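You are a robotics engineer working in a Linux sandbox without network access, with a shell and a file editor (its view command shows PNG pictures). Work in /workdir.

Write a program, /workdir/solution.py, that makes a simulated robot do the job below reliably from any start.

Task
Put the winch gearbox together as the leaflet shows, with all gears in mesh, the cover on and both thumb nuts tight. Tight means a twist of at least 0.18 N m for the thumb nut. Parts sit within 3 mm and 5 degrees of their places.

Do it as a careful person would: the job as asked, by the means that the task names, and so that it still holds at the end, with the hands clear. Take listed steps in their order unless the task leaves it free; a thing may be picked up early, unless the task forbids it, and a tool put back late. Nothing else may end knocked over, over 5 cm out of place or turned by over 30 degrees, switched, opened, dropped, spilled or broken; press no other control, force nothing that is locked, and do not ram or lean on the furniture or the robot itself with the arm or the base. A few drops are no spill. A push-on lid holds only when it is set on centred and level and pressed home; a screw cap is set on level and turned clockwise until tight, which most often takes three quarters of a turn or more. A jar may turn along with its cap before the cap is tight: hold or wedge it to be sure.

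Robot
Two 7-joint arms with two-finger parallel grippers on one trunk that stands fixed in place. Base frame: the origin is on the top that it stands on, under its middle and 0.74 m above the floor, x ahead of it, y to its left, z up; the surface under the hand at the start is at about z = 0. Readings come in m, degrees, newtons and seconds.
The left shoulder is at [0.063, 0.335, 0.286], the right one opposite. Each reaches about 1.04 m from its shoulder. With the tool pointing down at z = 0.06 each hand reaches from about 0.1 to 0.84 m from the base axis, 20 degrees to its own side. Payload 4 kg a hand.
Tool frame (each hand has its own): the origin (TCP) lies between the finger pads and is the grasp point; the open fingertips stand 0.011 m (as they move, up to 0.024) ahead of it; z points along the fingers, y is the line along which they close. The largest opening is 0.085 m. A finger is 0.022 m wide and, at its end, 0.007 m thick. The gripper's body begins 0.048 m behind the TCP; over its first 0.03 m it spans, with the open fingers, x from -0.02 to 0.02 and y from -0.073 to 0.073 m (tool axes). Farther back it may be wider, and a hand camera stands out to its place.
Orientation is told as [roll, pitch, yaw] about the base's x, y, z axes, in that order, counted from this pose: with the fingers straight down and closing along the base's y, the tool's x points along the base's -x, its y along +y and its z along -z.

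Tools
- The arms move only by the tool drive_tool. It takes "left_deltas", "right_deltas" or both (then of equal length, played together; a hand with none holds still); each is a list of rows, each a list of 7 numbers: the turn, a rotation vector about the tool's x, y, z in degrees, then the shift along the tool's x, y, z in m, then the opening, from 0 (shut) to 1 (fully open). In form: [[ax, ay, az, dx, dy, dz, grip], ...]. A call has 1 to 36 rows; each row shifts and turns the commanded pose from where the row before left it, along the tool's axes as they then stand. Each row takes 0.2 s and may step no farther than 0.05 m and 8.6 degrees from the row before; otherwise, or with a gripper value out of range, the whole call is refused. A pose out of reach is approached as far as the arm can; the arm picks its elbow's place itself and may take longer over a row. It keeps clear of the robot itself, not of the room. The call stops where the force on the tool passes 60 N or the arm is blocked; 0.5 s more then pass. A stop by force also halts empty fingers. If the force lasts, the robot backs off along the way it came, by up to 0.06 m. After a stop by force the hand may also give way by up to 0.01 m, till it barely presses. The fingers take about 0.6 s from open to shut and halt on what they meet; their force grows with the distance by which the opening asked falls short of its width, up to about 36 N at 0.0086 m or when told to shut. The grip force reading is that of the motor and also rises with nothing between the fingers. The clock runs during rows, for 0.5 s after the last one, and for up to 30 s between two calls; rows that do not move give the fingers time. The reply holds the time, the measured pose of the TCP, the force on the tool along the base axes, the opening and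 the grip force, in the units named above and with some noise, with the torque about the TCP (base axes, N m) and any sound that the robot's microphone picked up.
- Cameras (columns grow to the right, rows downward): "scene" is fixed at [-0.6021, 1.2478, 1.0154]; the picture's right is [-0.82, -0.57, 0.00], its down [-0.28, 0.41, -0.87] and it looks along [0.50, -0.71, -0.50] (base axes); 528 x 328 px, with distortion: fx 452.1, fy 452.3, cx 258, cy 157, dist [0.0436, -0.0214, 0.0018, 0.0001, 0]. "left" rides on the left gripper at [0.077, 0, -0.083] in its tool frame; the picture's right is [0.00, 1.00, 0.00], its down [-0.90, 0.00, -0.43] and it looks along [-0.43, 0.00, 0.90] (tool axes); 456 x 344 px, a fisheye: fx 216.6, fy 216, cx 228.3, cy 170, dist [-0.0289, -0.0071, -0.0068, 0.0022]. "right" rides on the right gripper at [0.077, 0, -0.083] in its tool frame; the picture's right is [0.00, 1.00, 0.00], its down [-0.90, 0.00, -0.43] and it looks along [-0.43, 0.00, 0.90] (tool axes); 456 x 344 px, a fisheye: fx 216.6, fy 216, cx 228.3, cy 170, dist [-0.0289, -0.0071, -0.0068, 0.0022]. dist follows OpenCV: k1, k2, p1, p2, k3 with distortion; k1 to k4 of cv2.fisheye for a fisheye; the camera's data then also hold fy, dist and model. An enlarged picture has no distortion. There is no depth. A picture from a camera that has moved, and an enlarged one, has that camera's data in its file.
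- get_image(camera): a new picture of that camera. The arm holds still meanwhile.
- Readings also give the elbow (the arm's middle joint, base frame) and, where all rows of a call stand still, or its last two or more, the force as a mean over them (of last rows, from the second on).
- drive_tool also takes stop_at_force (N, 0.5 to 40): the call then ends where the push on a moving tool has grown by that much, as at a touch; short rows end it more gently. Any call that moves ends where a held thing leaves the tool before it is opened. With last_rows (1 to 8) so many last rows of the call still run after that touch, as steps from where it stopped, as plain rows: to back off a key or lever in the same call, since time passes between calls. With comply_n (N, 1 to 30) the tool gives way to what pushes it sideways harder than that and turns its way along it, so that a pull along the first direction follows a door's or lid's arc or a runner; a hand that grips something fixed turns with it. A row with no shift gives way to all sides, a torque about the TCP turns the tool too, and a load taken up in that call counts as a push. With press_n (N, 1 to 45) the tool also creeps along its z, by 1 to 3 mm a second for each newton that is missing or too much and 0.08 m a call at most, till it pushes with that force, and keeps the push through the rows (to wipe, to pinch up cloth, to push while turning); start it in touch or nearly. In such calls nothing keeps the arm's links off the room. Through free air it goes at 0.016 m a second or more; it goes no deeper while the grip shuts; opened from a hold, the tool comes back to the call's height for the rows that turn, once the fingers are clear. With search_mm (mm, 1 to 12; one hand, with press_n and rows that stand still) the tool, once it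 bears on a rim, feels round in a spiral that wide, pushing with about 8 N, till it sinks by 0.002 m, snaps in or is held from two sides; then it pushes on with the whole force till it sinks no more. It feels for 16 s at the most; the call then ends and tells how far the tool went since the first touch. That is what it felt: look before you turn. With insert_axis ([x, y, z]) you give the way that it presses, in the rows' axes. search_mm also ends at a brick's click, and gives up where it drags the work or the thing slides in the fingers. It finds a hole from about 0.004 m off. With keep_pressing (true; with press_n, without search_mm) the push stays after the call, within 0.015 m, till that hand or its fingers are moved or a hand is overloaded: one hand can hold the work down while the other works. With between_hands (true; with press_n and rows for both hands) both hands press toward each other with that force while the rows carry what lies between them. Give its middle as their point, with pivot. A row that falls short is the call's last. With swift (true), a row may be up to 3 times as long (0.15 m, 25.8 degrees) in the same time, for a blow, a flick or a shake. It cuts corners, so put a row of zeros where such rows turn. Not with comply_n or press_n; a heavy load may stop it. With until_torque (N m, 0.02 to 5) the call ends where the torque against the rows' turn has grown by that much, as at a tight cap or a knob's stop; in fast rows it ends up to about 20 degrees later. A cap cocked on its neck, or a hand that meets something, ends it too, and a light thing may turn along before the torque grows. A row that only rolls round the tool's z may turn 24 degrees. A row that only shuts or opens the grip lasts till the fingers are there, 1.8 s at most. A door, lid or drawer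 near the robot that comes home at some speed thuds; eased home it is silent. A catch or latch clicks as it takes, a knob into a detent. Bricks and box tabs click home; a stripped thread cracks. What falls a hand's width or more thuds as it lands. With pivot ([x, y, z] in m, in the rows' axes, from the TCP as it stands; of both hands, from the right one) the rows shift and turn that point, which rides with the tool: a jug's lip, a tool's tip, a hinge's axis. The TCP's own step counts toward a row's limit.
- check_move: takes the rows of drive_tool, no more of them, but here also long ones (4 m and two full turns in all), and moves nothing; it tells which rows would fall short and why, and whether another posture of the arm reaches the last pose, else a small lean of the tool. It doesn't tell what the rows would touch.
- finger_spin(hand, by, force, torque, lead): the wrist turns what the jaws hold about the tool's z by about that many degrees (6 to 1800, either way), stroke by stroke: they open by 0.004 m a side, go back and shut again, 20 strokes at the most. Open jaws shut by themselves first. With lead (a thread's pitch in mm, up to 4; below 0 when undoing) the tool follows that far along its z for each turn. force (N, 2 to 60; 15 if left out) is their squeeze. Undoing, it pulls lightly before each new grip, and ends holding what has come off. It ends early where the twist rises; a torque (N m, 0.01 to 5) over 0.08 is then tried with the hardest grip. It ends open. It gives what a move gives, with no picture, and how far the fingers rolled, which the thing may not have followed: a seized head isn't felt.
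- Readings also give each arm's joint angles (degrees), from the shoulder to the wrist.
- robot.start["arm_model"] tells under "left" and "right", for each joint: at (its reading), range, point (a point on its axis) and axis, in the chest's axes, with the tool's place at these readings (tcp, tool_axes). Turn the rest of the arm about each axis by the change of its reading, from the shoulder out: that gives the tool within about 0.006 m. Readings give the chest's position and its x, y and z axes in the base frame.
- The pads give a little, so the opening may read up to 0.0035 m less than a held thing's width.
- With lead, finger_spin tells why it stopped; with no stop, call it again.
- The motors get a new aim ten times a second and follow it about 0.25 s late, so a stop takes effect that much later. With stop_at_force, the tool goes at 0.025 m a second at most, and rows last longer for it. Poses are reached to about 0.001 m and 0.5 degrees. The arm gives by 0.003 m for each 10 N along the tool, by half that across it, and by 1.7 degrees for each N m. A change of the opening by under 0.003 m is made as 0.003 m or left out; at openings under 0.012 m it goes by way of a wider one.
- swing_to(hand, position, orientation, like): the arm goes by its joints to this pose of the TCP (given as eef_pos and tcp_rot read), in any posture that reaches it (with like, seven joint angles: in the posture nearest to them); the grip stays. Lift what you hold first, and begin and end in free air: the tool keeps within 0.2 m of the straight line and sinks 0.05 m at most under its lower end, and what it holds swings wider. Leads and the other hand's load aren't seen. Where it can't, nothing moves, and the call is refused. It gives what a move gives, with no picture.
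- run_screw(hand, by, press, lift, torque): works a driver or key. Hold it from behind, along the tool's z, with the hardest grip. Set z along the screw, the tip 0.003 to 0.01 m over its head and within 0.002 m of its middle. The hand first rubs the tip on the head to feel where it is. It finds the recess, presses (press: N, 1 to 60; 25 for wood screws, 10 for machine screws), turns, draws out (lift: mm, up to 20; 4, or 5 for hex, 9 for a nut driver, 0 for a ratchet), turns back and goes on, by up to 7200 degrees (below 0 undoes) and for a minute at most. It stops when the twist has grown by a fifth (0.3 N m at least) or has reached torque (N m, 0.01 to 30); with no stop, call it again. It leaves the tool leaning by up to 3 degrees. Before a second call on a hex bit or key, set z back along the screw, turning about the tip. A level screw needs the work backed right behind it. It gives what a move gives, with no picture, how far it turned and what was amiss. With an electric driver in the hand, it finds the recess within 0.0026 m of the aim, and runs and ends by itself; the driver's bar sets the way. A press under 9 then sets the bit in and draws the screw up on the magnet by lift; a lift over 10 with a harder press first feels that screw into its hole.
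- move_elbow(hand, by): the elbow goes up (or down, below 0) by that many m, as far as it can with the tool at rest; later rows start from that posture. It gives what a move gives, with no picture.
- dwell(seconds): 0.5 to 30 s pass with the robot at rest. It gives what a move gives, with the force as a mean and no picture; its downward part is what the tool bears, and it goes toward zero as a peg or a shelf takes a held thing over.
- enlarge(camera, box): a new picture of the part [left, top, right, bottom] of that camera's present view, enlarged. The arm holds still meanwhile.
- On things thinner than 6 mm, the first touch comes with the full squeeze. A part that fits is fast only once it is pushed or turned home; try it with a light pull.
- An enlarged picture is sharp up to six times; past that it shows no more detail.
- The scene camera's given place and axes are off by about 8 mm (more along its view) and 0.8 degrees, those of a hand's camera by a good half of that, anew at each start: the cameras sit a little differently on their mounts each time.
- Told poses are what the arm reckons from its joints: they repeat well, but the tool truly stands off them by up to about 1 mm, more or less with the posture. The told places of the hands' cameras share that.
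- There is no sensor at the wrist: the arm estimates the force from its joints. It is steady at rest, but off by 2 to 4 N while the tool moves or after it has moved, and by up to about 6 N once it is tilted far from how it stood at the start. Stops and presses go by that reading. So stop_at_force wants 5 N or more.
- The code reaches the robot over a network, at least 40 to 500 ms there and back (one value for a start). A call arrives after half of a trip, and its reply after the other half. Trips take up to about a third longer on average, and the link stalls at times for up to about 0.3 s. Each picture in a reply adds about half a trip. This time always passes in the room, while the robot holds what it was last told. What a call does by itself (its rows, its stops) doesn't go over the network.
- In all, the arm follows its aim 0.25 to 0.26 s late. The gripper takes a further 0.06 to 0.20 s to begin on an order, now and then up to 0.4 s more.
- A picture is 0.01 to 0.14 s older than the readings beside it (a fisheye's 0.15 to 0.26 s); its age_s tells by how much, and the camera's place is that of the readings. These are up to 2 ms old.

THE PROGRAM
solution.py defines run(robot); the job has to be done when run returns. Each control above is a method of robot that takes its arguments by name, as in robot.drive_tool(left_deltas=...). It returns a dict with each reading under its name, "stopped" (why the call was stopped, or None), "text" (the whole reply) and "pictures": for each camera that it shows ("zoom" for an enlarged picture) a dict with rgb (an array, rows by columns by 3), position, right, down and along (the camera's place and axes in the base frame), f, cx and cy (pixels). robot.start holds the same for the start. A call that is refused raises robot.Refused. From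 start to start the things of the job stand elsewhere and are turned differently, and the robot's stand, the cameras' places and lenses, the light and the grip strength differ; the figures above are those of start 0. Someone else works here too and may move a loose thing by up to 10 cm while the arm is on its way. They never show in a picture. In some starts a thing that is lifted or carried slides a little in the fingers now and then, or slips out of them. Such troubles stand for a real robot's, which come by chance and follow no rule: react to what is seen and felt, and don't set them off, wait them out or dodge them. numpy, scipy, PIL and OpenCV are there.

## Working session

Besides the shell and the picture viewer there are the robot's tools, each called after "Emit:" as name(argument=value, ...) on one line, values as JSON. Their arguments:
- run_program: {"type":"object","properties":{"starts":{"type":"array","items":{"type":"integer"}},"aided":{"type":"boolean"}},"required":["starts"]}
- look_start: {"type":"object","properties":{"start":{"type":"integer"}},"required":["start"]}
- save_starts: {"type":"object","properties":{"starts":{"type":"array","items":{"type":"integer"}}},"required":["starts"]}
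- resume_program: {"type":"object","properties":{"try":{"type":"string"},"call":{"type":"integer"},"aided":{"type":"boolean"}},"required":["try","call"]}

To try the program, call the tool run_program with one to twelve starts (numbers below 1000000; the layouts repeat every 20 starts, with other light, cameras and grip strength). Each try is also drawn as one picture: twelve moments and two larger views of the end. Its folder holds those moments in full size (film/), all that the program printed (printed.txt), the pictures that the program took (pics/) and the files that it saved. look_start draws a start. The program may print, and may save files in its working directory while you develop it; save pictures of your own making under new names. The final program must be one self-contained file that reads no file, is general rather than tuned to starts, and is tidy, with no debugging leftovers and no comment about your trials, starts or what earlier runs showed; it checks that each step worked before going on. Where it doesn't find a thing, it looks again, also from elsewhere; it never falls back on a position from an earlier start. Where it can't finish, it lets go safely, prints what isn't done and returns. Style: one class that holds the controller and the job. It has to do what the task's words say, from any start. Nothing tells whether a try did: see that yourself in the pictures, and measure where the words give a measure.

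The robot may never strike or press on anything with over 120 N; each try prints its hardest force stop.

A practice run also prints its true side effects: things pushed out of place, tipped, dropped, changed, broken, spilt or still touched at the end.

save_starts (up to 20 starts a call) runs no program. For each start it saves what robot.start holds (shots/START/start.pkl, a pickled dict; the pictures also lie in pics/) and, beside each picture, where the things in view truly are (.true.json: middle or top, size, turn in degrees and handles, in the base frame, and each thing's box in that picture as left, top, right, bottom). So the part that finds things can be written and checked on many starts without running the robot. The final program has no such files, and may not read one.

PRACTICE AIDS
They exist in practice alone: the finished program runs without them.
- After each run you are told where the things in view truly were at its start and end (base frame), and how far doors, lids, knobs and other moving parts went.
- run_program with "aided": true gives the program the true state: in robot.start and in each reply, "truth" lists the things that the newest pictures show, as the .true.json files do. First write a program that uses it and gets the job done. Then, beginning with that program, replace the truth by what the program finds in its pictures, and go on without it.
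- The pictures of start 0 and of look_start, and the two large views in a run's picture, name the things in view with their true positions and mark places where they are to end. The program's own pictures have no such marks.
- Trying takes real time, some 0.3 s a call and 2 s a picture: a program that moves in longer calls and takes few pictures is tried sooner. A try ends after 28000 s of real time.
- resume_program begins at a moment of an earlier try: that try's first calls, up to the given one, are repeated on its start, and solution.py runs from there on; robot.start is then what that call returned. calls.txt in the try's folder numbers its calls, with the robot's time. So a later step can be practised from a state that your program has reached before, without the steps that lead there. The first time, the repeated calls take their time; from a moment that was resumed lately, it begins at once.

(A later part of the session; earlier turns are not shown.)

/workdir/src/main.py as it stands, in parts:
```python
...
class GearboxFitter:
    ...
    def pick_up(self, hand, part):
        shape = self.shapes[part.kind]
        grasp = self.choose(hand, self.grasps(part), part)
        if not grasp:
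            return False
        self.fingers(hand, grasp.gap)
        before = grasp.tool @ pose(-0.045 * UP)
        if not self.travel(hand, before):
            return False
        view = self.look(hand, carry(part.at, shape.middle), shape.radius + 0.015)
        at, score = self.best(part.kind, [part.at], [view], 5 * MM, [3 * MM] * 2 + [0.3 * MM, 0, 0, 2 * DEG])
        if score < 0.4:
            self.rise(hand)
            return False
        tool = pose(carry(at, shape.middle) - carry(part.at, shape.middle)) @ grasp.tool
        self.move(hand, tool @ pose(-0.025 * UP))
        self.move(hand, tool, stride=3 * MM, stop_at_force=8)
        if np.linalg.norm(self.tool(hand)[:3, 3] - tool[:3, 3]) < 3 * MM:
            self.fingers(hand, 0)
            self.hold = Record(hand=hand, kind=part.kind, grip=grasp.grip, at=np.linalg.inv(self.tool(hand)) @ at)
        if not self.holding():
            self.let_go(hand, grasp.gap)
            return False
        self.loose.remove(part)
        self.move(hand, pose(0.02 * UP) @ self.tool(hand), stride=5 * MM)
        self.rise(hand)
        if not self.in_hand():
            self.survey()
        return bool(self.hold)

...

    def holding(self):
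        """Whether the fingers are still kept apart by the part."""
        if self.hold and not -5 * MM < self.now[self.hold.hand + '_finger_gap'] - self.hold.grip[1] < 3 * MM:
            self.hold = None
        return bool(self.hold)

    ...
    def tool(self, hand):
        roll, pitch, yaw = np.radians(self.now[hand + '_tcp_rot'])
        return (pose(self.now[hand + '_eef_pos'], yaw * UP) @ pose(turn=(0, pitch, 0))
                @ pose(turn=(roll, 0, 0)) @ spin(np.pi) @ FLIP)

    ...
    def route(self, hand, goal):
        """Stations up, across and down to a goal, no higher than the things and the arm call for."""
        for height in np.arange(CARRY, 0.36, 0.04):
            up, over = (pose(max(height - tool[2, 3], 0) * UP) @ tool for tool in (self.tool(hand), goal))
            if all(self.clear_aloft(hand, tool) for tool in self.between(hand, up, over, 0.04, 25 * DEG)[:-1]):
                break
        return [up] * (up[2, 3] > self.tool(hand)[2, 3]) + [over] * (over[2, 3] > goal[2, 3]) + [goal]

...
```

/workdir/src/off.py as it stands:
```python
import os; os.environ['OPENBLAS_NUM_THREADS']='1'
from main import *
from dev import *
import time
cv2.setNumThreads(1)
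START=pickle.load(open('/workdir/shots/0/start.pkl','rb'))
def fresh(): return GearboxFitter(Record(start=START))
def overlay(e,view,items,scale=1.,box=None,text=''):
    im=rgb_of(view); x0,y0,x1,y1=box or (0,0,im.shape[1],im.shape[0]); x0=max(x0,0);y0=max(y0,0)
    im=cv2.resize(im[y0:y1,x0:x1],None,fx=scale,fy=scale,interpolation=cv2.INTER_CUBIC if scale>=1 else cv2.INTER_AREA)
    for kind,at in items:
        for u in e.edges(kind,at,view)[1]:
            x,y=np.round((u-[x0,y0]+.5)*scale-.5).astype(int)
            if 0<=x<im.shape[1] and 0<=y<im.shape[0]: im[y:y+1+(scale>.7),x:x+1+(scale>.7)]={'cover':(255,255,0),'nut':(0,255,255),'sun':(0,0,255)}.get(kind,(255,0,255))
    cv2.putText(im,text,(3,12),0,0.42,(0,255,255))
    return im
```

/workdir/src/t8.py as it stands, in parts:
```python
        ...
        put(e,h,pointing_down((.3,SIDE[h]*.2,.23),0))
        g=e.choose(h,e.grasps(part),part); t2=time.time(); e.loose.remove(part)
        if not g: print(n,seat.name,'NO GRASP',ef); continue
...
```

```bash
cd /workdir/src; python3 - <<'E'
s=open('main.py').read()
s=s.replace("        return [up] * (up[2, 3] > self.tool(hand)[2, 3]) + [over] * (over[2, 3] > goal[2, 3]) + [goal]",
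"        return [station for station, end in ((up, self.tool(hand)), (over, goal)) if station[2, 3] > end[2, 3]] + [goal]")
s=s.replace("self.loose.remove(part)","self.forget(part)")
s=s.replace('''    def holding(self):''','''    def forget(self, part):
        self.loose = [other for other in self.loose if other is not part]

    def holding(self):''')
open('main.py','w').write(s)
E
sed -i 's/e.loose.remove(part)/e.forget(part)/' t8.py; wc main.py; python3 t8.py 18; python3 t8.py $(seq 0 17) 19
```

```text
 1191  7841 63062 main.py
18 ring   (0.31 0.00) t0 r eff 0.8/0.1 cost 0.0+0.0+0.0 lean 0 tau 0 wind -2 w11 | put 0.0+1.3 az 29 0.2 1.0 0.1s
18 planet (0.33 0.18) t26 l eff 1.3/2.5 cost 0.0+0.7+0.0 lean 26 tau 0 wind 3 w22 | put 0.5+1.4 az 290 0.3 1.8 0.1s
18 planet (0.22 0.18) t26 r eff 5.0/3.9 cost 1.0+2.4+0.0 lean 20 tau 9 wind 59 w22 | put 0.8+0.9 az 100 0.3 1.6 0.1s
18 planet (0.11 0.06) t17 r eff 6.1/6.0 cost 4.5+0.6+0.0 lean 13 tau 29 wind -71 w40 | down 2.6+0.8+1.7 (0.19 0.01) lean 30 rest 0 drop 4.3 0.5 1.7 0.9s
18 sun    (0.14 -0.27) t0 r eff 6.8/5.2 cost 5.0+1.3+0.0 lean 29 tau 29 wind 7 w18 | down 1.1+0.7+0.0 (0.19 -0.03) lean 29 rest 0 drop 0.0 0.2 1.4 0.3s
18 cover NO GRASP {'left': np.float64(21.704168861781742), 'right': np.float64(19.212513897947233)}
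18 nut    (0.09 -0.16) t179 r eff 16.8/15.3 cost 15.7+2.2+25.0 lean 40 tau 140 wind 41 w26 | down 14.9+1.0+0.4 (0.19 0.03) lean 30 rest 109 drop 0.0 0.1 1.1 0.4s
18 nut    (0.09 -0.43) t0 r eff 11.1/4.9 cost 4.5+1.2+0.1 lean 30 tau 30 wind -4 w26 | down 1.5+0.7+1.7 (0.31 -0.53) lean 29 rest 0 drop 0.7 0.1 0.6 1.0s
0 planet (0.22 0.21) t0 l eff 1.2/1.7 cost 1.0+0.3+0.0 lean 10 tau 9 wind 0 w22 | put 0.9+0.9 az 40 0.3 1.4 0.1s
0 nut    (0.15 -0.28) t0 r eff 6.1/5.2 cost 4.5+1.3+0.0 lean 29 tau 29 wind -11 w26 | down 1.3+0.7+1.7 (0.36 -0.25) lean 29 rest 0 drop 0.7 0.1 0.6 1.1s
0 nut    (0.17 0.00) t54 r eff 7.7/7.2 cost 5.4+2.0+0.8 lean 16 tau 49 wind 111 w26 | down 3.1+0.8+1.1 (0.23 0.10) lean 30 rest 19 drop 0.0 0.1 0.7 0.8s
1 planet (0.25 0.25) t0 l eff 1.1/2.1 cost 1.0+0.3+0.0 lean 10 tau 9 wind 2 w22 | put 0.3+0.6 az 290 0.2 1.3 0.1s
1 planet (0.20 0.18) t0 l eff 1.3/1.4 cost 1.0+0.2+0.0 lean 10 tau 9 wind 3 w22 | put 1.1+0.9 az 40 0.2 1.4 0.1s
1 nut    (0.16 -0.15) t0 r eff 1.3/1.3 cost 4.8+2.0+0.5 lean 19 tau 20 wind 136 w26 | down 1.1+0.3+0.7 (0.25 0.06) lean 19 rest 0 drop 0.0 0.1 1.5 0.6s
1 nut    (0.18 -0.22) t0 l eff 3.2/4.2 cost 1.0+0.9+0.4 lean 10 tau 9 wind -37 w26 | put 0.3+0.0 az 299 0.1 0.8 0.0s
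2 planet (0.24 0.30) t0 r eff 4.2/3.2 cost 1.0+1.3+0.0 lean 10 tau 9 wind 57 w22 | put 0.6+0.6 az 119 0.2 1.3 0.1s
2 planet (0.17 0.14) t27 r eff 4.8/3.8 cost 1.0+2.4+0.0 lean 37 tau 9 wind 56 w22 | put 0.1+0.9 az 40 0.2 1.2 0.1s
2 sun    (0.17 -0.06) t27 r eff 5.3/4.9 cost 5.0+0.5+0.0 lean 2 tau 30 wind -70 w18 | down 0.9+1.3+0.0 (0.24 0.11) lean 29 rest 0 drop 0.0 0.2 1.4 0.3s
2 nut    (0.18 -0.39) t0 r eff 7.3/4.7 cost 4.8+0.7+0.7 lean 30 tau 30 wind -1 w26 | down 0.9+0.7+1.0 (0.38 -0.37) lean 29 rest 0 drop 0.0 0.1 0.9 1.2s
3 sun    (0.17 0.02) t29 r eff 5.7/5.4 cost 4.6+0.7+0.5 lean 14 tau 29 wind -53 w33 | down 2.0+1.2+1.7 (0.24 0.11) lean 29 rest 0 drop 3.0 0.2 1.4 0.9s
3 nut    (0.19 -0.35) t0 r eff 6.9/4.8 cost 4.8+0.7+0.7 lean 29 tau 29 wind 0 w26 | down 0.9+0.7+1.0 (0.38 -0.35) lean 29 rest 0 drop 0.0 0.1 0.8 1.1s
3 nut    (0.14 -0.26) t0 r eff 6.3/5.0 cost 4.5+0.9+0.0 lean 30 tau 29 wind -3 w26 | down 1.4+0.7+1.7 (0.36 -0.24) lean 29 rest 0 drop 0.7 0.1 0.7 1.1s
4 planet (0.17 0.15) t25 r eff 5.5/3.0 cost 1.0+1.7+0.0 lean 16 tau 10 wind 72 w22 | put 1.7+0.9 az 250 0.3 1.8 0.2s
4 sun    (0.20 -0.27) t0 l eff 3.8/4.5 cost 1.0+1.6+0.0 lean 10 tau 9 wind -48 w18 | put 0.2+1.9 az 270 0.4 1.5 0.1s
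4 nut    (0.22 -0.21) t0 r eff 2.1/1.3 cost 1.0+0.6+0.4 lean 10 tau 9 wind 10 w26 | put 0.1+0.0 az 40 0.1 0.7 0.0s
4 nut    (0.13 -0.42) t0 r eff 9.4/4.6 cost 4.5+0.9+0.0 lean 30 tau 29 wind 1 w26 | down 1.3+0.7+1.7 (0.34 -0.47) lean 30 rest 0 drop 0.7 0.1 0.7 1.2s
5 sun    (0.13 -0.18) t0 l eff 2.1/4.4 cost 1.0+0.5+0.0 lean 10 tau 10 wind -22 w18 | put 0.1+1.9 az 320 0.3 1.9 0.1s
5 nut    (0.13 -0.24) t0 r eff 5.8/5.0 cost 4.5+0.8+0.0 lean 29 tau 29 wind 1 w26 | down 1.4+0.7+1.7 (0.36 -0.22) lean 29 rest 0 drop 0.7 0.2 0.8 1.4s
5 nut    (0.18 -0.33) t0 r eff 6.8/4.7 cost 4.8+0.8+0.7 lean 29 tau 29 wind -1 w26 | down 0.9+0.7+1.0 (0.36 -0.25) lean 29 rest 0 drop 0.0 0.1 0.9 1.4s
6 sun    (0.19 0.23) t0 r eff 4.3/2.7 cost 1.0+1.0+0.0 lean 10 tau 9 wind 35 w18 | put 0.2+1.7 az 70 0.2 1.4 0.1s
6 nut    (0.13 -0.17) t0 l eff 1.8/4.6 cost 1.0+0.3+0.0 lean 10 tau 9 wind -27 w26 | put 0.1+0.0 az 320 0.1 0.6 0.0s
7 planet (0.21 0.21) t0 l eff 1.8/1.8 cost 1.0+0.7+0.0 lean 10 tau 9 wind -1 w22 | put 1.0+0.9 az 40 0.2 1.4 0.1s
7 nut    (0.15 -0.35) t0 r eff 7.2/5.5 cost 4.5+1.5+0.2 lean 29 tau 29 wind 4 w26 | down 1.4+0.7+1.7 (0.36 -0.42) lean 29 rest 0 drop 0.7 0.1 0.6 1.3s
7 nut    (0.20 -0.19) t0 r eff 2.3/1.2 cost 1.0+0.5+0.4 lean 10 tau 9 wind 3 w26 | put 0.1+0.0 az 29 0.1 0.9 0.0s
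8 planet (0.27 0.29) t0 l eff 1.0/2.4 cost 1.0+0.3+0.0 lean 10 tau 9 wind 1 w22 | put 0.9+0.9 az 200 0.2 1.4 0.1s
8 nut    (0.15 -0.26) t0 r eff 5.9/5.0 cost 4.5+1.2+0.0 lean 29 tau 29 wind -14 w26 | down 1.3+0.7+1.7 (0.36 -0.25) lean 29 rest 0 drop 0.7 0.1 0.6 1.2s
8 nut    (0.19 -0.35) t0 r eff 7.2/4.6 cost 4.8+0.7+0.7 lean 30 tau 29 wind 0 w26 | down 0.9+0.7+1.0 (0.38 -0.35) lean 29 rest 0 drop 0.0 0.1 0.9 1.1s
9 planet (0.16 0.11) t20 r eff 5.3/2.7 cost 1.0+1.3+0.0 lean 10 tau 9 wind -72 w22 | put 0.1+0.9 az 40 0.2 1.3 0.1s
9 cover NO GRASP {'left': np.float64(21.528060717214), 'right': np.float64(19.22461662880646)}
9 nut    (0.13 -0.23) t0 r eff 5.6/4.9 cost 4.5+0.7+0.0 lean 29 tau 29 wind 0 w26 | down 1.6+0.7+1.7 (0.38 -0.31) lean 29 rest 0 drop 0.7 0.1 0.6 1.0s
9 nut    (0.15 -0.28) t0 r eff 7.0/5.0 cost 4.5+1.3+0.0 lean 30 tau 29 wind -12 w26 | down 1.4+0.7+1.7 (0.38 -0.31) lean 29 rest 0 drop 0.7 0.1 0.6 1.0s
10 sun    (0.15 -0.27) t0 r eff 6.5/4.9 cost 5.0+0.9+0.0 lean 30 tau 30 wind -4 w18 | down 1.5+0.9+0.0 (0.28 0.01) lean 29 rest 0 drop 0.0 0.3 2.1 0.4s
10 nut    (0.17 0.02) t54 r eff 7.4/7.3 cost 5.5+1.8+0.4 lean 16 tau 50 wind 111 w26 | down 3.0+0.7+0.6 (0.25 0.06) lean 30 rest 19 drop 0.0 0.1 0.6 0.4s
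10 nut    (0.22 -0.43) t0 r eff 8.3/3.7 cost 4.5+0.3+0.5 lean 20 tau 19 wind 0 w26 | down 0.6+0.3+0.7 (0.33 -0.47) lean 20 rest 0 drop 0.0 0.1 0.8 0.9s
11 planet (0.28 0.34) t0 l eff 0.6/3.1 cost 1.0+0.1+0.0 lean 10 tau 9 wind -1 w22 | put 0.9+0.9 az 189 0.2 1.4 0.1s
11 planet (0.19 0.37) t0 l eff 4.8/7.2 cost 5.3+0.7+0.0 lean 30 tau 30 wind -2 w22 | down 1.0+0.7+0.0 (0.35 0.22) lean 29 rest 0 drop 0.0 0.2 1.7 0.3s
11 planet (0.12 0.20) t29 r eff 6.4/3.4 cost 1.0+1.6+0.0 lean 26 tau 9 wind 15 w22 | put 1.9+1.4 az 260 0.2 1.2 0.1s
11 sun    (0.13 0.07) t0 l eff 1.4/1.6 cost 1.0+0.3+0.0 lean 10 tau 9 wind 47 w18 | put 0.2+1.9 az 330 0.2 1.3 0.1s
11 nut    (0.10 -0.16) t0 l eff 2.3/4.5 cost 1.0+0.9+0.1 lean 10 tau 9 wind -69 w26 | put 0.1+0.0 az 299 0.1 0.6 0.0s
12 planet (0.18 -0.19) t0 l eff 2.4/4.2 cost 1.0+0.2+0.0 lean 10 tau 9 wind -38 w22 | put 0.5+0.9 az 239 0.2 1.4 0.1s
12 sun    (0.20 0.21) t0 r eff 4.8/1.9 cost 1.0+0.3+0.0 lean 10 tau 9 wind 35 w18 | put 0.3+1.7 az 70 0.2 1.3 0.1s
12 nut    (0.18 -0.33) t0 r eff 6.5/4.7 cost 4.8+0.7+0.7 lean 30 tau 29 wind 2 w26 | down 0.9+0.7+1.0 (0.38 -0.33) lean 30 rest 0 drop 0.0 0.1 0.8 1.3s
12 nut    (0.20 -0.49) t0 r eff 9.5/0.5 cost 1.0+0.4+0.4 lean 10 tau 9 wind 2 w26 | put 0.1+0.0 az 20 0.1 0.6 0.0s
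13 planet (0.16 0.13) t18 r eff 5.3/2.8 cost 1.0+1.4+0.0 lean 9 tau 9 wind -86 w22 | put 0.1+0.6 az 50 0.2 1.1 0.1s
13 sun    (0.16 -0.21) t0 l eff 3.1/4.6 cost 1.0+1.0+0.4 lean 10 tau 9 wind -25 w18 | put 0.2+1.9 az 270 0.2 1.4 0.1s
13 nut    (0.18 -0.15) t0 r eff 1.1/0.9 cost 1.0+0.1+0.4 lean 10 tau 9 wind -1 w26 | put 0.1+0.0 az 40 0.1 0.6 0.0s
13 nut    (0.16 -0.41) t0 r eff 8.7/4.5 cost 4.8+1.0+0.4 lean 29 tau 29 wind 14 w26 | down 0.9+0.7+1.0 (0.34 -0.47) lean 29 rest 0 drop 0.0 0.1 0.8 1.3s
14 sun    (0.18 -0.26) t0 r eff 5.9/4.8 cost 4.2+0.9+0.0 lean 20 tau 19 wind 1 w18 | down 1.4+0.4+0.0 (0.25 0.02) lean 20 rest 0 drop 0.0 0.2 1.4 0.3s
14 nut    (0.24 -0.34) t0 r eff 4.6/3.9 cost 4.5+0.3+0.5 lean 19 tau 19 wind 2 w26 | down 0.7+0.3+0.7 (0.38 -0.33) lean 20 rest 0 drop 0.0 0.1 0.8 1.0s
15 planet (0.14 -0.22) t0 r eff 5.9/4.9 cost 4.9+0.8+0.0 lean 29 tau 29 wind -15 w40 | down 1.9+0.7+1.7 (0.40 -0.31) lean 29 rest 0 drop 1.0 0.2 1.5 1.1s
15 sun    (0.17 0.13) t25 r eff 5.3/3.7 cost 1.0+2.2+0.0 lean 35 tau 10 wind 54 w18 | put 0.1+1.9 az 20 0.2 1.2 0.1s
16 planet (0.13 -0.10) t0 r eff 1.6/1.1 cost 1.0+0.2+0.0 lean 10 tau 9 wind -36 w22 | put 0.1+0.9 az 40 0.2 1.3 0.1s
16 sun    (0.09 -0.22) t0 r eff 6.0/5.3 cost 5.0+0.8+0.0 lean 29 tau 29 wind -6 w18 | down 1.2+0.8+0.0 (0.19 0.01) lean 29 rest 0 drop 0.0 0.2 1.6 0.3s
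16 cover NO GRASP {'left': np.float64(21.428523935593063), 'right': np.float64(19.29078613392913)}
16 nut    (0.16 -0.26) t0 r eff 5.9/4.9 cost 4.8+1.4+0.7 lean 29 tau 29 wind 19 w26 | down 1.3+0.7+1.0 (0.35 -0.45) lean 29 rest 0 drop 0.0 0.1 0.8 0.9s
16 nut    (0.16 -0.34) t0 r eff 7.7/5.2 cost 4.8+1.4+0.7 lean 29 tau 29 wind 0 w26 | down 1.0+0.7+1.0 (0.35 -0.45) lean 29 rest 0 drop 0.0 0.1 0.8 0.8s
17 planet (0.27 0.27) t0 l eff 0.8/2.0 cost 1.0+0.1+0.0 lean 10 tau 9 wind 0 w22 | put 0.1+0.7 az 290 0.2 1.3 0.1s
17 planet (0.17 0.04) t25 l eff 5.1/5.1 cost 4.6+0.7+0.5 lean 13 tau 29 wind 48 w40 | down 2.2+0.8+1.7 (0.28 0.11) lean 30 rest 0 drop 3.0 0.2 1.3 1.0s
17 sun    (0.20 0.28) t0 r eff 4.7/3.9 cost 1.0+1.9+0.0 lean 10 tau 9 wind 64 w18 | put 0.2+1.7 az 70 0.3 1.3 0.1s
17 nut    (0.17 -0.23) t25 r eff 6.9/6.6 cost 6.8+0.9+1.1 lean 24 tau 49 wind -24 w26 | down 2.2+1.3+0.5 (0.36 -0.24) lean 40 rest 9 drop 0.0 0.1 1.0 0.5s
19 cover NO GRASP {'left': np.float64(21.468060717214), 'right': np.float64(19.284616628806457)}
19 nut    (0.15 -0.30) t0 r eff 6.4/5.4 cost 4.5+1.4+0.1 lean 29 tau 29 wind -7 w26 | down 1.4+0.7+1.7 (0.38 -0.31) lean 29 rest 0 drop 0.7 0.1 0.6 1.1s
19 nut    (0.19 -0.24) t0 l eff 3.8/4.4 cost 1.0+1.2+0.4 lean 10 tau 9 wind -35 w26 | put 0.5+0.0 az 299 0.1 0.6 0.0s
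```

```bash
cd /workdir; ls; ls src tools runs | head -100; wc -l src/main.py; sed -n 1,420p src/main.py
```

```text
data
pics
runs
shots
solution.py
src
start0
tmp
tools
runs:
002_start1
003_start1
004_start1
005_start1
006_start1
007_start1
008_start1
009_start1
010_start1
011_start1
012_start1
013_start20
013_start36
013_start38
014_start1
015_start20
015_start21
015_start22
015_start23
015_start24
015_start25
015_start26
015_start27
015_start28
015_start29
015_start30
015_start31
016_start32
016_start33
016_start34
016_start35
016_start36
016_start37
016_start39

src:
dev.py
main.py
off.py
t1.py
t2.py
t3.py
t4.py
t5.py
t6.py
t7.py
t8.py
vis0.py
vis1.py

tools:
base0.py
geo.py
job13.py
mont.py
showlog.py
summ.py
1191 src/main.py
"""Puts the winch gearbox together with both arms, guided by the hand cameras.

Each part is known by its edges, which are fitted to enlarged pictures: on the
bench, in the hand and in the case. Poses are 4 x 4 matrices in the base frame.
Lengths are in metres and angles in radians; only the shapes are drawn up in mm.
"""
import heapq
from itertools import product
from types import SimpleNamespace as Record

import cv2
import numpy as np

MM = 1e-3
DEG = np.pi / 180
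UP = np.array([0.0, 0.0, 1.0])
FLIP = np.diag([1.0, -1.0, -1.0, 1.0])
SIDE = {'left': 1, 'right': -1}
OTHER = {'left': 'right', 'right': 'left'}
OPENING = 0.085     # of the fingers, at the most
TIP = 0.023         # from the TCP to the fingertips
WRIST = 0.31        # from the TCP back to the wrist
BOARD = 0.012       # the top of the board
CARRY = 0.15        # the lowest TCP height for crossing the bench
SMALL = ('planet', 'sun', 'nut')
TILTS = (0, 14, 28, 42, 56, 72, 90, 108, 126, 144, 162, 180)
# A slack tells how far a fit may shift and turn a shape, along and about x, y and z.
LEVEL = [4 * MM, 4 * MM, 0, 0, 0, 5 * DEG]


def pose(place=(0, 0, 0), turn=(0, 0, 0)):
    """A pose from a position and a rotation matrix or vector."""
    out = np.eye(4)
    out[:3, :3] = turn if np.ndim(turn) == 2 else cv2.Rodrigues(np.array(turn, float))[0]
    out[:3, 3] = place
    return out


def spin(angle):
    return pose(turn=UP * angle)


def carry(frame, points):
    return np.asarray(points) @ frame[:3, :3].T + frame[:3, 3]


def local(frame, points):
    return (np.asarray(points) - frame[:3, 3]) @ frame[:3, :3]


def unit(vectors):
    return vectors / (np.linalg.norm(vectors, axis=-1, keepdims=True) + 1e-12)


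def polar(radius, angle, z=0.0):
    return np.stack(np.broadcast_arrays(radius * np.cos(angle), radius * np.sin(angle), z), -1)


def around(count):
    return np.arange(count) * 2 * np.pi / count


def wrap(angle, period=2 * np.pi):
    return (angle + period / 2) % period - period / 2


def lean(frame):
    """The level rotation vector that takes the vertical to the frame's z."""
    x, y, z = frame[:3, 2]
    return unit(np.array([-y, x, 0.0])) * np.arccos(np.clip(z, -1, 1))


def tilt(frame):
    return np.arccos(np.clip(frame[2, 2], -1, 1))


def heading(frame):
    """Where the frame's x points once its z is set upright."""
    return np.arctan2(frame[1, 0] - frame[0, 1], frame[0, 0] + frame[1, 1])


def pointing_down(place, azimuth, leaning=(0, 0, 0)):
    """A tool pose with its camera on the side of that azimuth."""
    return pose(place, leaning) @ spin(azimuth) @ FLIP


def doubled(normals):
    """Directions at twice their angle, so that an edge counts with either sign."""
    x, y = normals.T
    return np.stack([x * x - y * y, 2 * x * y], 1).astype(np.float32)


def sample(image, pixels):
    return cv2.remap(image, pixels.astype(np.float32), None, cv2.INTER_LINEAR)


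def disc(radius):
    return cv2.getStructuringElement(cv2.MORPH_ELLIPSE, (2 * round(radius) + 1,) * 2)


def draw_shape(step, solids, circles, lines=(), walls=(), grips=(), slab=None, teeth=0, phases=1):
    """A shape from its measures in mm, with the origin under its middle.

    Solids are upright tubes (x, y, inner radius, outer radius, bottom, top), and walls
    names those whose outline shows. Circles are (x, y, radius, z). A grip is (distance
    from the axis, width, bottom, top); the first one is the grip for fitting the part.
    A slab is a plate (half length, half width, top).
    """
    points, tangents, lines = [], [], list(lines)
    if slab:
        corners = np.array(slab) * [[1, 1, 1], [-1, 1, 1], [-1, -1, 1], [1, -1, 1]]
        lines += zip(corners, np.roll(corners, 1, 0))
    for x, y, radius, z in circles:
        angles = around(max(12, int(2 * np.pi * radius / step)))
        points.append(polar(radius, angles, z) + [x, y, 0])
        tangents.append(polar(1, angles + np.pi / 2))
    for start, end in np.array(lines, float):
        count = max(2, round(np.linalg.norm(end - start) / step))
        points.append(start + np.outer((np.arange(count) + 0.5) / count, end - start))
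        tangents.append(np.tile(unit(end - start), (count, 1)))
    points, solids = np.vstack(points) * MM, np.reshape(solids, (-1, 6)) * MM
    return Record(points=points, tangents=np.vstack(tangents), step=step * MM, solids=solids,
                  walls=solids[list(walls)], grips=np.array(grips) * MM, teeth=teeth, phases=phases,
                  slab=slab and np.array(slab) * MM, middle=UP * points[:, 2].max() / 2,
                  radius=np.linalg.norm(points[:, :2], axis=1).max())


def draw_flanks(teeth, r0, w0, r1, w1, z):
    return [(polar(r0, a, z) + polar(side * w0, a + np.pi / 2),
             polar(r1, a, z) + polar(side * w1, a + np.pi / 2))
            for a in around(teeth) for side in (-1, 1)]


def draw_gear(teeth, hub, root, tip):
    return draw_shape(
        1.2, [(0, 0, 5, hub, 16, 27), (0, 0, 5, root, 0, 16), (0, 0, 5, tip - 1, 1, 15)],
        [(0, 0, hub - 0.2, 26.8), (0, 0, 5.2, 26.8), (0, 0, hub, 16),
         (0, 0, root - 0.2, 15.8), (0, 0, root - 0.2, 0.2), (0, 0, 5.3, 0.2)],
        draw_flanks(teeth, root + 0.5, 0.7, tip - 0.2, 0.35, 16)
        + draw_flanks(teeth, root + 0.5, 1.6, tip - 0.2, 0.5, 0)
        + [(polar(tip, a, 1), polar(tip, a, 15)) for a in around(teeth)],
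        walls=[0], grips=[(0, 2 * hub, 16, 27), (0, 2 * tip - 0.5, 0, 16)], teeth=teeth, phases=4)


PINS = [*polar(33.75, around(3))[:, :2], (0, 0)]
STUDS = [(0, 77.5), (0, -77.5)]


def draw_shapes():
    ears = (77.5, -77.5)
    return {
        'planet': draw_gear(15, 11, 15.6, 20.5),
        'sun': draw_gear(12, 9.25, 11.9, 17),
        'nut': draw_shape(
            1.0, [(0, 0, 3.2, 13.3, 5, 15), (0, 0, 3.2, 7, 0, 5)],
            [(0, 0, 13, 14.8), (0, 0, 3.3, 14.8), (0, 0, 13, 5.2),
             (0, 0, 6.9, 0.1), (0, 0, 3.4, 0.1), (0, 0, 7, 5)],
            walls=[0, 1], grips=[(0, 26.6, 4, 15)]),
        'ring': draw_shape(
            2.0, [(0, 0, 50.5, 61.75, 0, 16)],
            [(0, 0, 61.5, 15.8), (0, 0, 55.8, 15.8), (0, 0, 61.5, 0.2)],
            draw_flanks(42, 50.3, 0.35, 55.3, 0.7, 16), walls=[0],
            grips=[(56, 11.5, 6, 16), (-56, 11.5, 6, 16)], teeth=42, phases=4),
        'cover': draw_shape(
            2.0, [(0, 0, 0, 22, 18, 34), (0, 0, 0, 62, 0, 18)] + [(x, 0, 3.7, 10, 13, 18) for x in ears],
            [(0, 0, 21.8, 33.8), (0, 0, 22, 18), (0, 0, 61.8, 17.8), (0, 0, 61.8, 0.2)]
            + [(x, 0, radius, 18) for x in ears for radius in (3.7, 10)],
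            [((side * 62, y, 18), (side * 72, y, 18)) for side in (1, -1) for y in (9, -9)],
            walls=[0, 1], grips=[(0, 44, 18, 34)], teeth=2, phases=45),
        'case': draw_shape(
            2.5, [(0, 0, 0, 68, 12, 28), (0, 0, 62.2, 68, 28, 33.7)]
            + [(*pin, 0, 4.85, 28, 53.7) for pin in PINS]
            + [(*stud, 0, *rest) for stud in STUDS for rest in ((8.05, 12, 58), (2.9, 58, 77))],
            [(0, 0, 68.2, 33.5), (0, 0, 64, 33.3), (0, 0, 62.4, 28.2)]
            + [(*pin, 3.5, 53.7) for pin in PINS] + [(*stud, 8, 58) for stud in STUDS],
            walls=range(2, 10), slab=(80, 100, 12), teeth=1, phases=90),
        'board': draw_shape(5.0, [], [], slab=(135, 370, 12)),
    }


def draw_seat(name, kind, place, z, entry):
    """A part's place in the case; it may first touch with its bottom at the entry height."""
    return Record(name=name, kind=kind, place=np.array([*place, z]) * MM, entry=(entry - z) * MM, at=None)


class GearboxFitter:
    """The controller of both arms and the job that it does."""

    def __init__(self, robot):
        self.robot = robot
        self.now = robot.start
        self.shapes = draw_shapes()
        self.seats = ([draw_seat('ring gear', 'ring', (0, 0), 28, 34)]
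                      + [draw_seat(f'planet gear {k + 1}', 'planet', PINS[k], 28, 54) for k in range(3)]
                      + [draw_seat('sun gear', 'sun', (0, 0), 28, 54), draw_seat('cover', 'cover', (0, 0), 45, 64)]
                      + [draw_seat(f'thumb nut {k + 1}', 'nut', STUDS[k], 69.5, 77) for k in range(2)])
        self.lens = robot.start['pictures']
        self.fixing = {hand: np.linalg.inv(self.tool(hand)) @ self.told(self.lens[hand]) for hand in SIDE}
        self.mount = {hand: np.eye(4) for hand in SIDE}
        self.shoulder = {hand: np.add(robot.start['arm_model'][hand]['point'][1], robot.start['chest position'])
                         for hand in SIDE}
        self.grip = {hand: 1.0 for hand in SIDE}
        self.grid = np.stack(np.meshgrid(np.arange(200), np.arange(-230, 230), [0], indexing='ij'), -1)[:, :, 0] * 3 * MM
        self.room = np.ones(self.grid.shape[:2], np.float32)
        self.case = self.board = self.bare = self.hold = None
        self.loose = []
        self.surveys = 0

    # ---------------------------------------------------------------- the job

    def work(self):
        todo = list(self.seats)
        try:
            self.prepare()
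            while todo:
                self.fit_in(todo[0])
                if todo[0].kind == 'nut':
                    self.tighten(todo[0])
                todo.pop(0)
        except (RuntimeError, self.robot.Refused) as trouble:
            print(f'Stopped: {trouble}. Not done: {", ".join(seat.name for seat in todo)}.')
        self.clear_hands()

    def prepare(self):
        """Find the case, learn from it how each camera sits, and take stock."""
        for hand in SIDE:
            self.unwind(hand)
        for _ in range(3):
            views = self.overviews()
            if self.find_case(views) and all(self.calibrate(hand) for hand in SIDE) and self.find_board(views):
                self.take_stock(views)
                return
            self.case = None
        raise RuntimeError('the gear case on its board was not found')

    def fit_in(self, seat):
        """Bring a part to its seat, and see that it sits there."""
        misses = dict.fromkeys(SIDE, 0)
        for _ in range(12):
            hand, part = self.find_part(seat, misses)
            if not self.pick_up(hand, part):
                misses[hand] += 1
                continue
            if self.held_square():
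                misses[hand] += 1
                self.insert(seat)
            if self.hold:
                self.set_down()
            elif self.seated(hand, seat):
                return
            else:
                self.survey()
        raise RuntimeError(f'the {seat.name} could not be put in')

    def find_part(self, seat, misses):
        """A loose part for the seat, seen from close by, and the hand that is to take it."""
        for _ in range(4):
            while part := self.next_part(seat.kind):
                hand = min(SIDE, key=lambda hand: self.effort(hand, part, seat) + 3 * misses[hand])
                self.use(hand)
                found = self.examine(hand, part)
                if found and part.kind == seat.kind:
                    return hand, part
                if not found and part.score > 0.45:
                    break
            self.survey()
        raise RuntimeError(f'no {seat.name} was found')

    def next_part(self, kind):
        """The likeliest loose part of that kind, else a small thing that may yet be one."""
        likely = [part for part in self.loose
                  if part.kind == kind or (kind in SMALL and part.kind in SMALL and not part.sure)]
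        return max(likely, key=lambda part: (part.kind == kind, part.sure, part.score), default=None)

    def pick_up(self, hand, part):
        shape = self.shapes[part.kind]
        grasp = self.choose(hand, self.grasps(part), part)
        if not grasp:
            return False
        self.fingers(hand, grasp.gap)
        before = grasp.tool @ pose(-0.045 * UP)
        if not self.travel(hand, before):
            return False
        view = self.look(hand, carry(part.at, shape.middle), shape.radius + 0.015)
        at, score = self.best(part.kind, [part.at], [view], 5 * MM, [3 * MM] * 2 + [0.3 * MM, 0, 0, 2 * DEG])
        if score < 0.4:
            self.rise(hand)
            return False
        tool = pose(carry(at, shape.middle) - carry(part.at, shape.middle)) @ grasp.tool
        self.move(hand, tool @ pose(-0.025 * UP))
        self.move(hand, tool, stride=3 * MM, stop_at_force=8)
        if np.linalg.norm(self.tool(hand)[:3, 3] - tool[:3, 3]) < 3 * MM:
            self.fingers(hand, 0)
            self.hold = Record(hand=hand, kind=part.kind, grip=grasp.grip, at=np.linalg.inv(self.tool(hand)) @ at)
        if not self.holding():
            self.let_go(hand, grasp.gap)
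            return False
        self.forget(part)
        self.move(hand, pose(0.02 * UP) @ self.tool(hand), stride=5 * MM)
        self.rise(hand)
        if not self.in_hand():
            self.survey()
        return bool(self.hold)

    def insert(self, seat):
        """Lower the held part into its seat and let go; keep hold of it if it will not go in."""
        hand, gap = self.hold.hand, self.hold.grip[1] + 7 * MM
        plan = self.choose(hand, [Record(cost=0, gap=gap, tool=self.setting(seat, azimuth), azimuth=azimuth)
                                  for azimuth in around(36)])
        if not plan or not self.come_over(seat, plan.azimuth):
            return
        twist = 0.0
        for attempt in range(7):
            nudge = polar(0.8 * MM * (attempt > 1), attempt * 2.4)
            for _ in range(4):
                self.move(hand, self.setting(seat, plan.azimuth, seat.entry + 5 * MM, twist), stride=0.01)
                if not (self.in_hand() and self.held_square() and self.check_case(hand, 5 * MM)):
                    self.rise(hand)
                    return
                off = self.setting(seat, plan.azimuth, 0, twist)[:2, 3] - self.tool(hand)[:2, 3]
                if np.linalg.norm(off) < 1.2 * MM:
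                    break
            self.move(hand, pose(nudge) @ self.setting(seat, plan.azimuth, seat.entry + 2 * MM, twist), stride=MM)
            goal = pose(nudge) @ self.setting(seat, plan.azimuth, -0.5 * MM, twist)
            self.move(hand, goal, stride=1.5 * MM, stop_at_force=10)
            short = self.tool(hand)[2, 3] - goal[2, 3]
            if short < 3 * MM or not self.holding():
                self.let_go(hand, gap)
                return
            if seat.kind in ('planet', 'sun') and short < 0.02:
                twist += 0.4 * 2 * np.pi / self.shapes[seat.kind].teeth
            self.move(hand, pose((seat.entry + 5 * MM - short) * UP) @ self.tool(hand), stride=3 * MM)
        self.rise(hand)

    def come_over(self, seat, azimuth):
        """Carry the held part over its seat, and look for the case anew if it has been moved."""
        hand = self.hold.hand
        for _ in range(4):
            self.use(hand)
            height = 0.088 - seat.place[2]
            arrived = self.travel(hand, self.setting(seat, azimuth, height))
            if not (self.in_hand() and self.held_square()):
                return False
            if arrived and self.check_case(hand, 0.02):
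                self.move(hand, self.setting(seat, azimuth, height))
                return True
            if arrived:
                self.use(OTHER[hand])
                self.find_case([self.overview(OTHER[hand], self.case[1, 3])])
        self.use(hand)
        return False

    def setting(self, seat, azimuth, height=0.0, twist=0.0):
        """The tool pose near that azimuth that holds the part in mesh, so high over its seat."""
        wanted = azimuth - heading(self.case) + heading(FLIP @ self.hold.at)
        if seat.kind in ('planet', 'sun', 'cover'):
            wanted += wrap(self.mesh(seat) + twist - wanted, 2 * np.pi / self.shapes[seat.kind].teeth)
        return self.case @ pose(seat.place + height * UP, wanted * UP) @ np.linalg.inv(self.hold.at)

    def mesh(self, seat):
        """The turn in the case at which a gear's teeth, or the cover's ears, go in."""
        if seat.kind == 'cover':
            return np.pi / 2
        teeth, phases = self.shapes[seat.kind].teeth, []
        for mate in self.seats[:1] if seat.kind == 'planet' else self.seats[1:4]:
            pin = (seat if seat.kind == 'planet' else mate).place
            toward = np.arctan2(pin[1], pin[0])
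            if seat.kind == 'planet':
                passed = (toward - heading(mate.at)) * self.shapes['ring'].teeth
            else:
                passed = (heading(mate.at) - toward - np.pi) * self.shapes['planet'].teeth
            phases.append(toward * teeth - passed - np.pi)
        return np.angle(np.exp(1j * np.array(phases)).sum()) / teeth

    def seated(self, hand, seat):
        """Look whether a part sits in its seat, and note how the gears stand now."""
        at = self.inspect(hand, seat)
        if at is None or abs(at[2, 3] - seat.place[2]) > 3 * MM:
            return False
        seat.at = pose(seat.place, heading(at) * UP)
        solids = self.shapes[seat.kind].solids.copy()
        solids[:, :2] = carry(seat.at, solids[:, :3] * [1, 1, 0])[:, :2]
        solids[:, 4:] += seat.place[2]
        self.shapes['case'].solids = np.vstack([self.shapes['case'].solids, solids])
        if seat.kind == 'planet':
            view = self.look(hand, carry(self.case, 0.044 * UP), 0.068)
            view.blockers.append((self.case, self.shapes['case'].solids))
            for gear in self.seats[:self.seats.index(seat)]:
                guesses = self.turned(gear.kind, self.case @ gear.at)
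                at, _ = self.best(gear.kind, guesses, [view], 0, [0.5 * MM] * 2 + [0, 0, 0, 5 * DEG])
                gear.at = pose(gear.place, (heading(at) - heading(self.case)) * UP)
        return True

    def inspect(self, hand, seat):
        """The pose in the case of a part that stands level over its seat, if one does."""
        shape, views = self.shapes[seat.kind], []
        for side in (-1, 1):
            self.look_over(hand, carry(self.case, seat.place), side * 45 * DEG, 0.17)
            if not self.check_case(hand, 0.01):
                return None
            views.append(self.look(hand, carry(self.case, seat.place + shape.middle), shape.radius + 0.012))
            views[-1].blockers.append((self.case, self.shapes['case'].solids))
        guesses = self.turned(seat.kind, self.case @ pose(seat.place))
        at, score = self.best(seat.kind, guesses, views, (2 * MM, 8 * MM), [2 * MM] * 3 + [2 * DEG] * 2 + [5 * DEG])
        at = np.linalg.inv(self.case) @ at
        askew = seat.kind == 'cover' and abs(wrap(heading(at) - np.pi / 2, np.pi)) > 3 * DEG
        if score < 0.4 or askew or tilt(at) > 5 * DEG or np.linalg.norm(at[:2, 3] - seat.place[:2]) > 2.5 * MM:
            return None
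        return at

    def set_down(self):
        """Stand the held part on a free patch of the board, as upright as the arm can."""
        hand, taken = self.hold.hand, []
        for _ in range(4):
            gap = self.hold.grip[1] + 0.012
            plan = self.choose(hand, self.standings(gap, taken))
            if not plan:
                break
            arrived = self.travel(hand, pose(0.035 * UP) @ plan.tool)
            if not self.in_hand():
```

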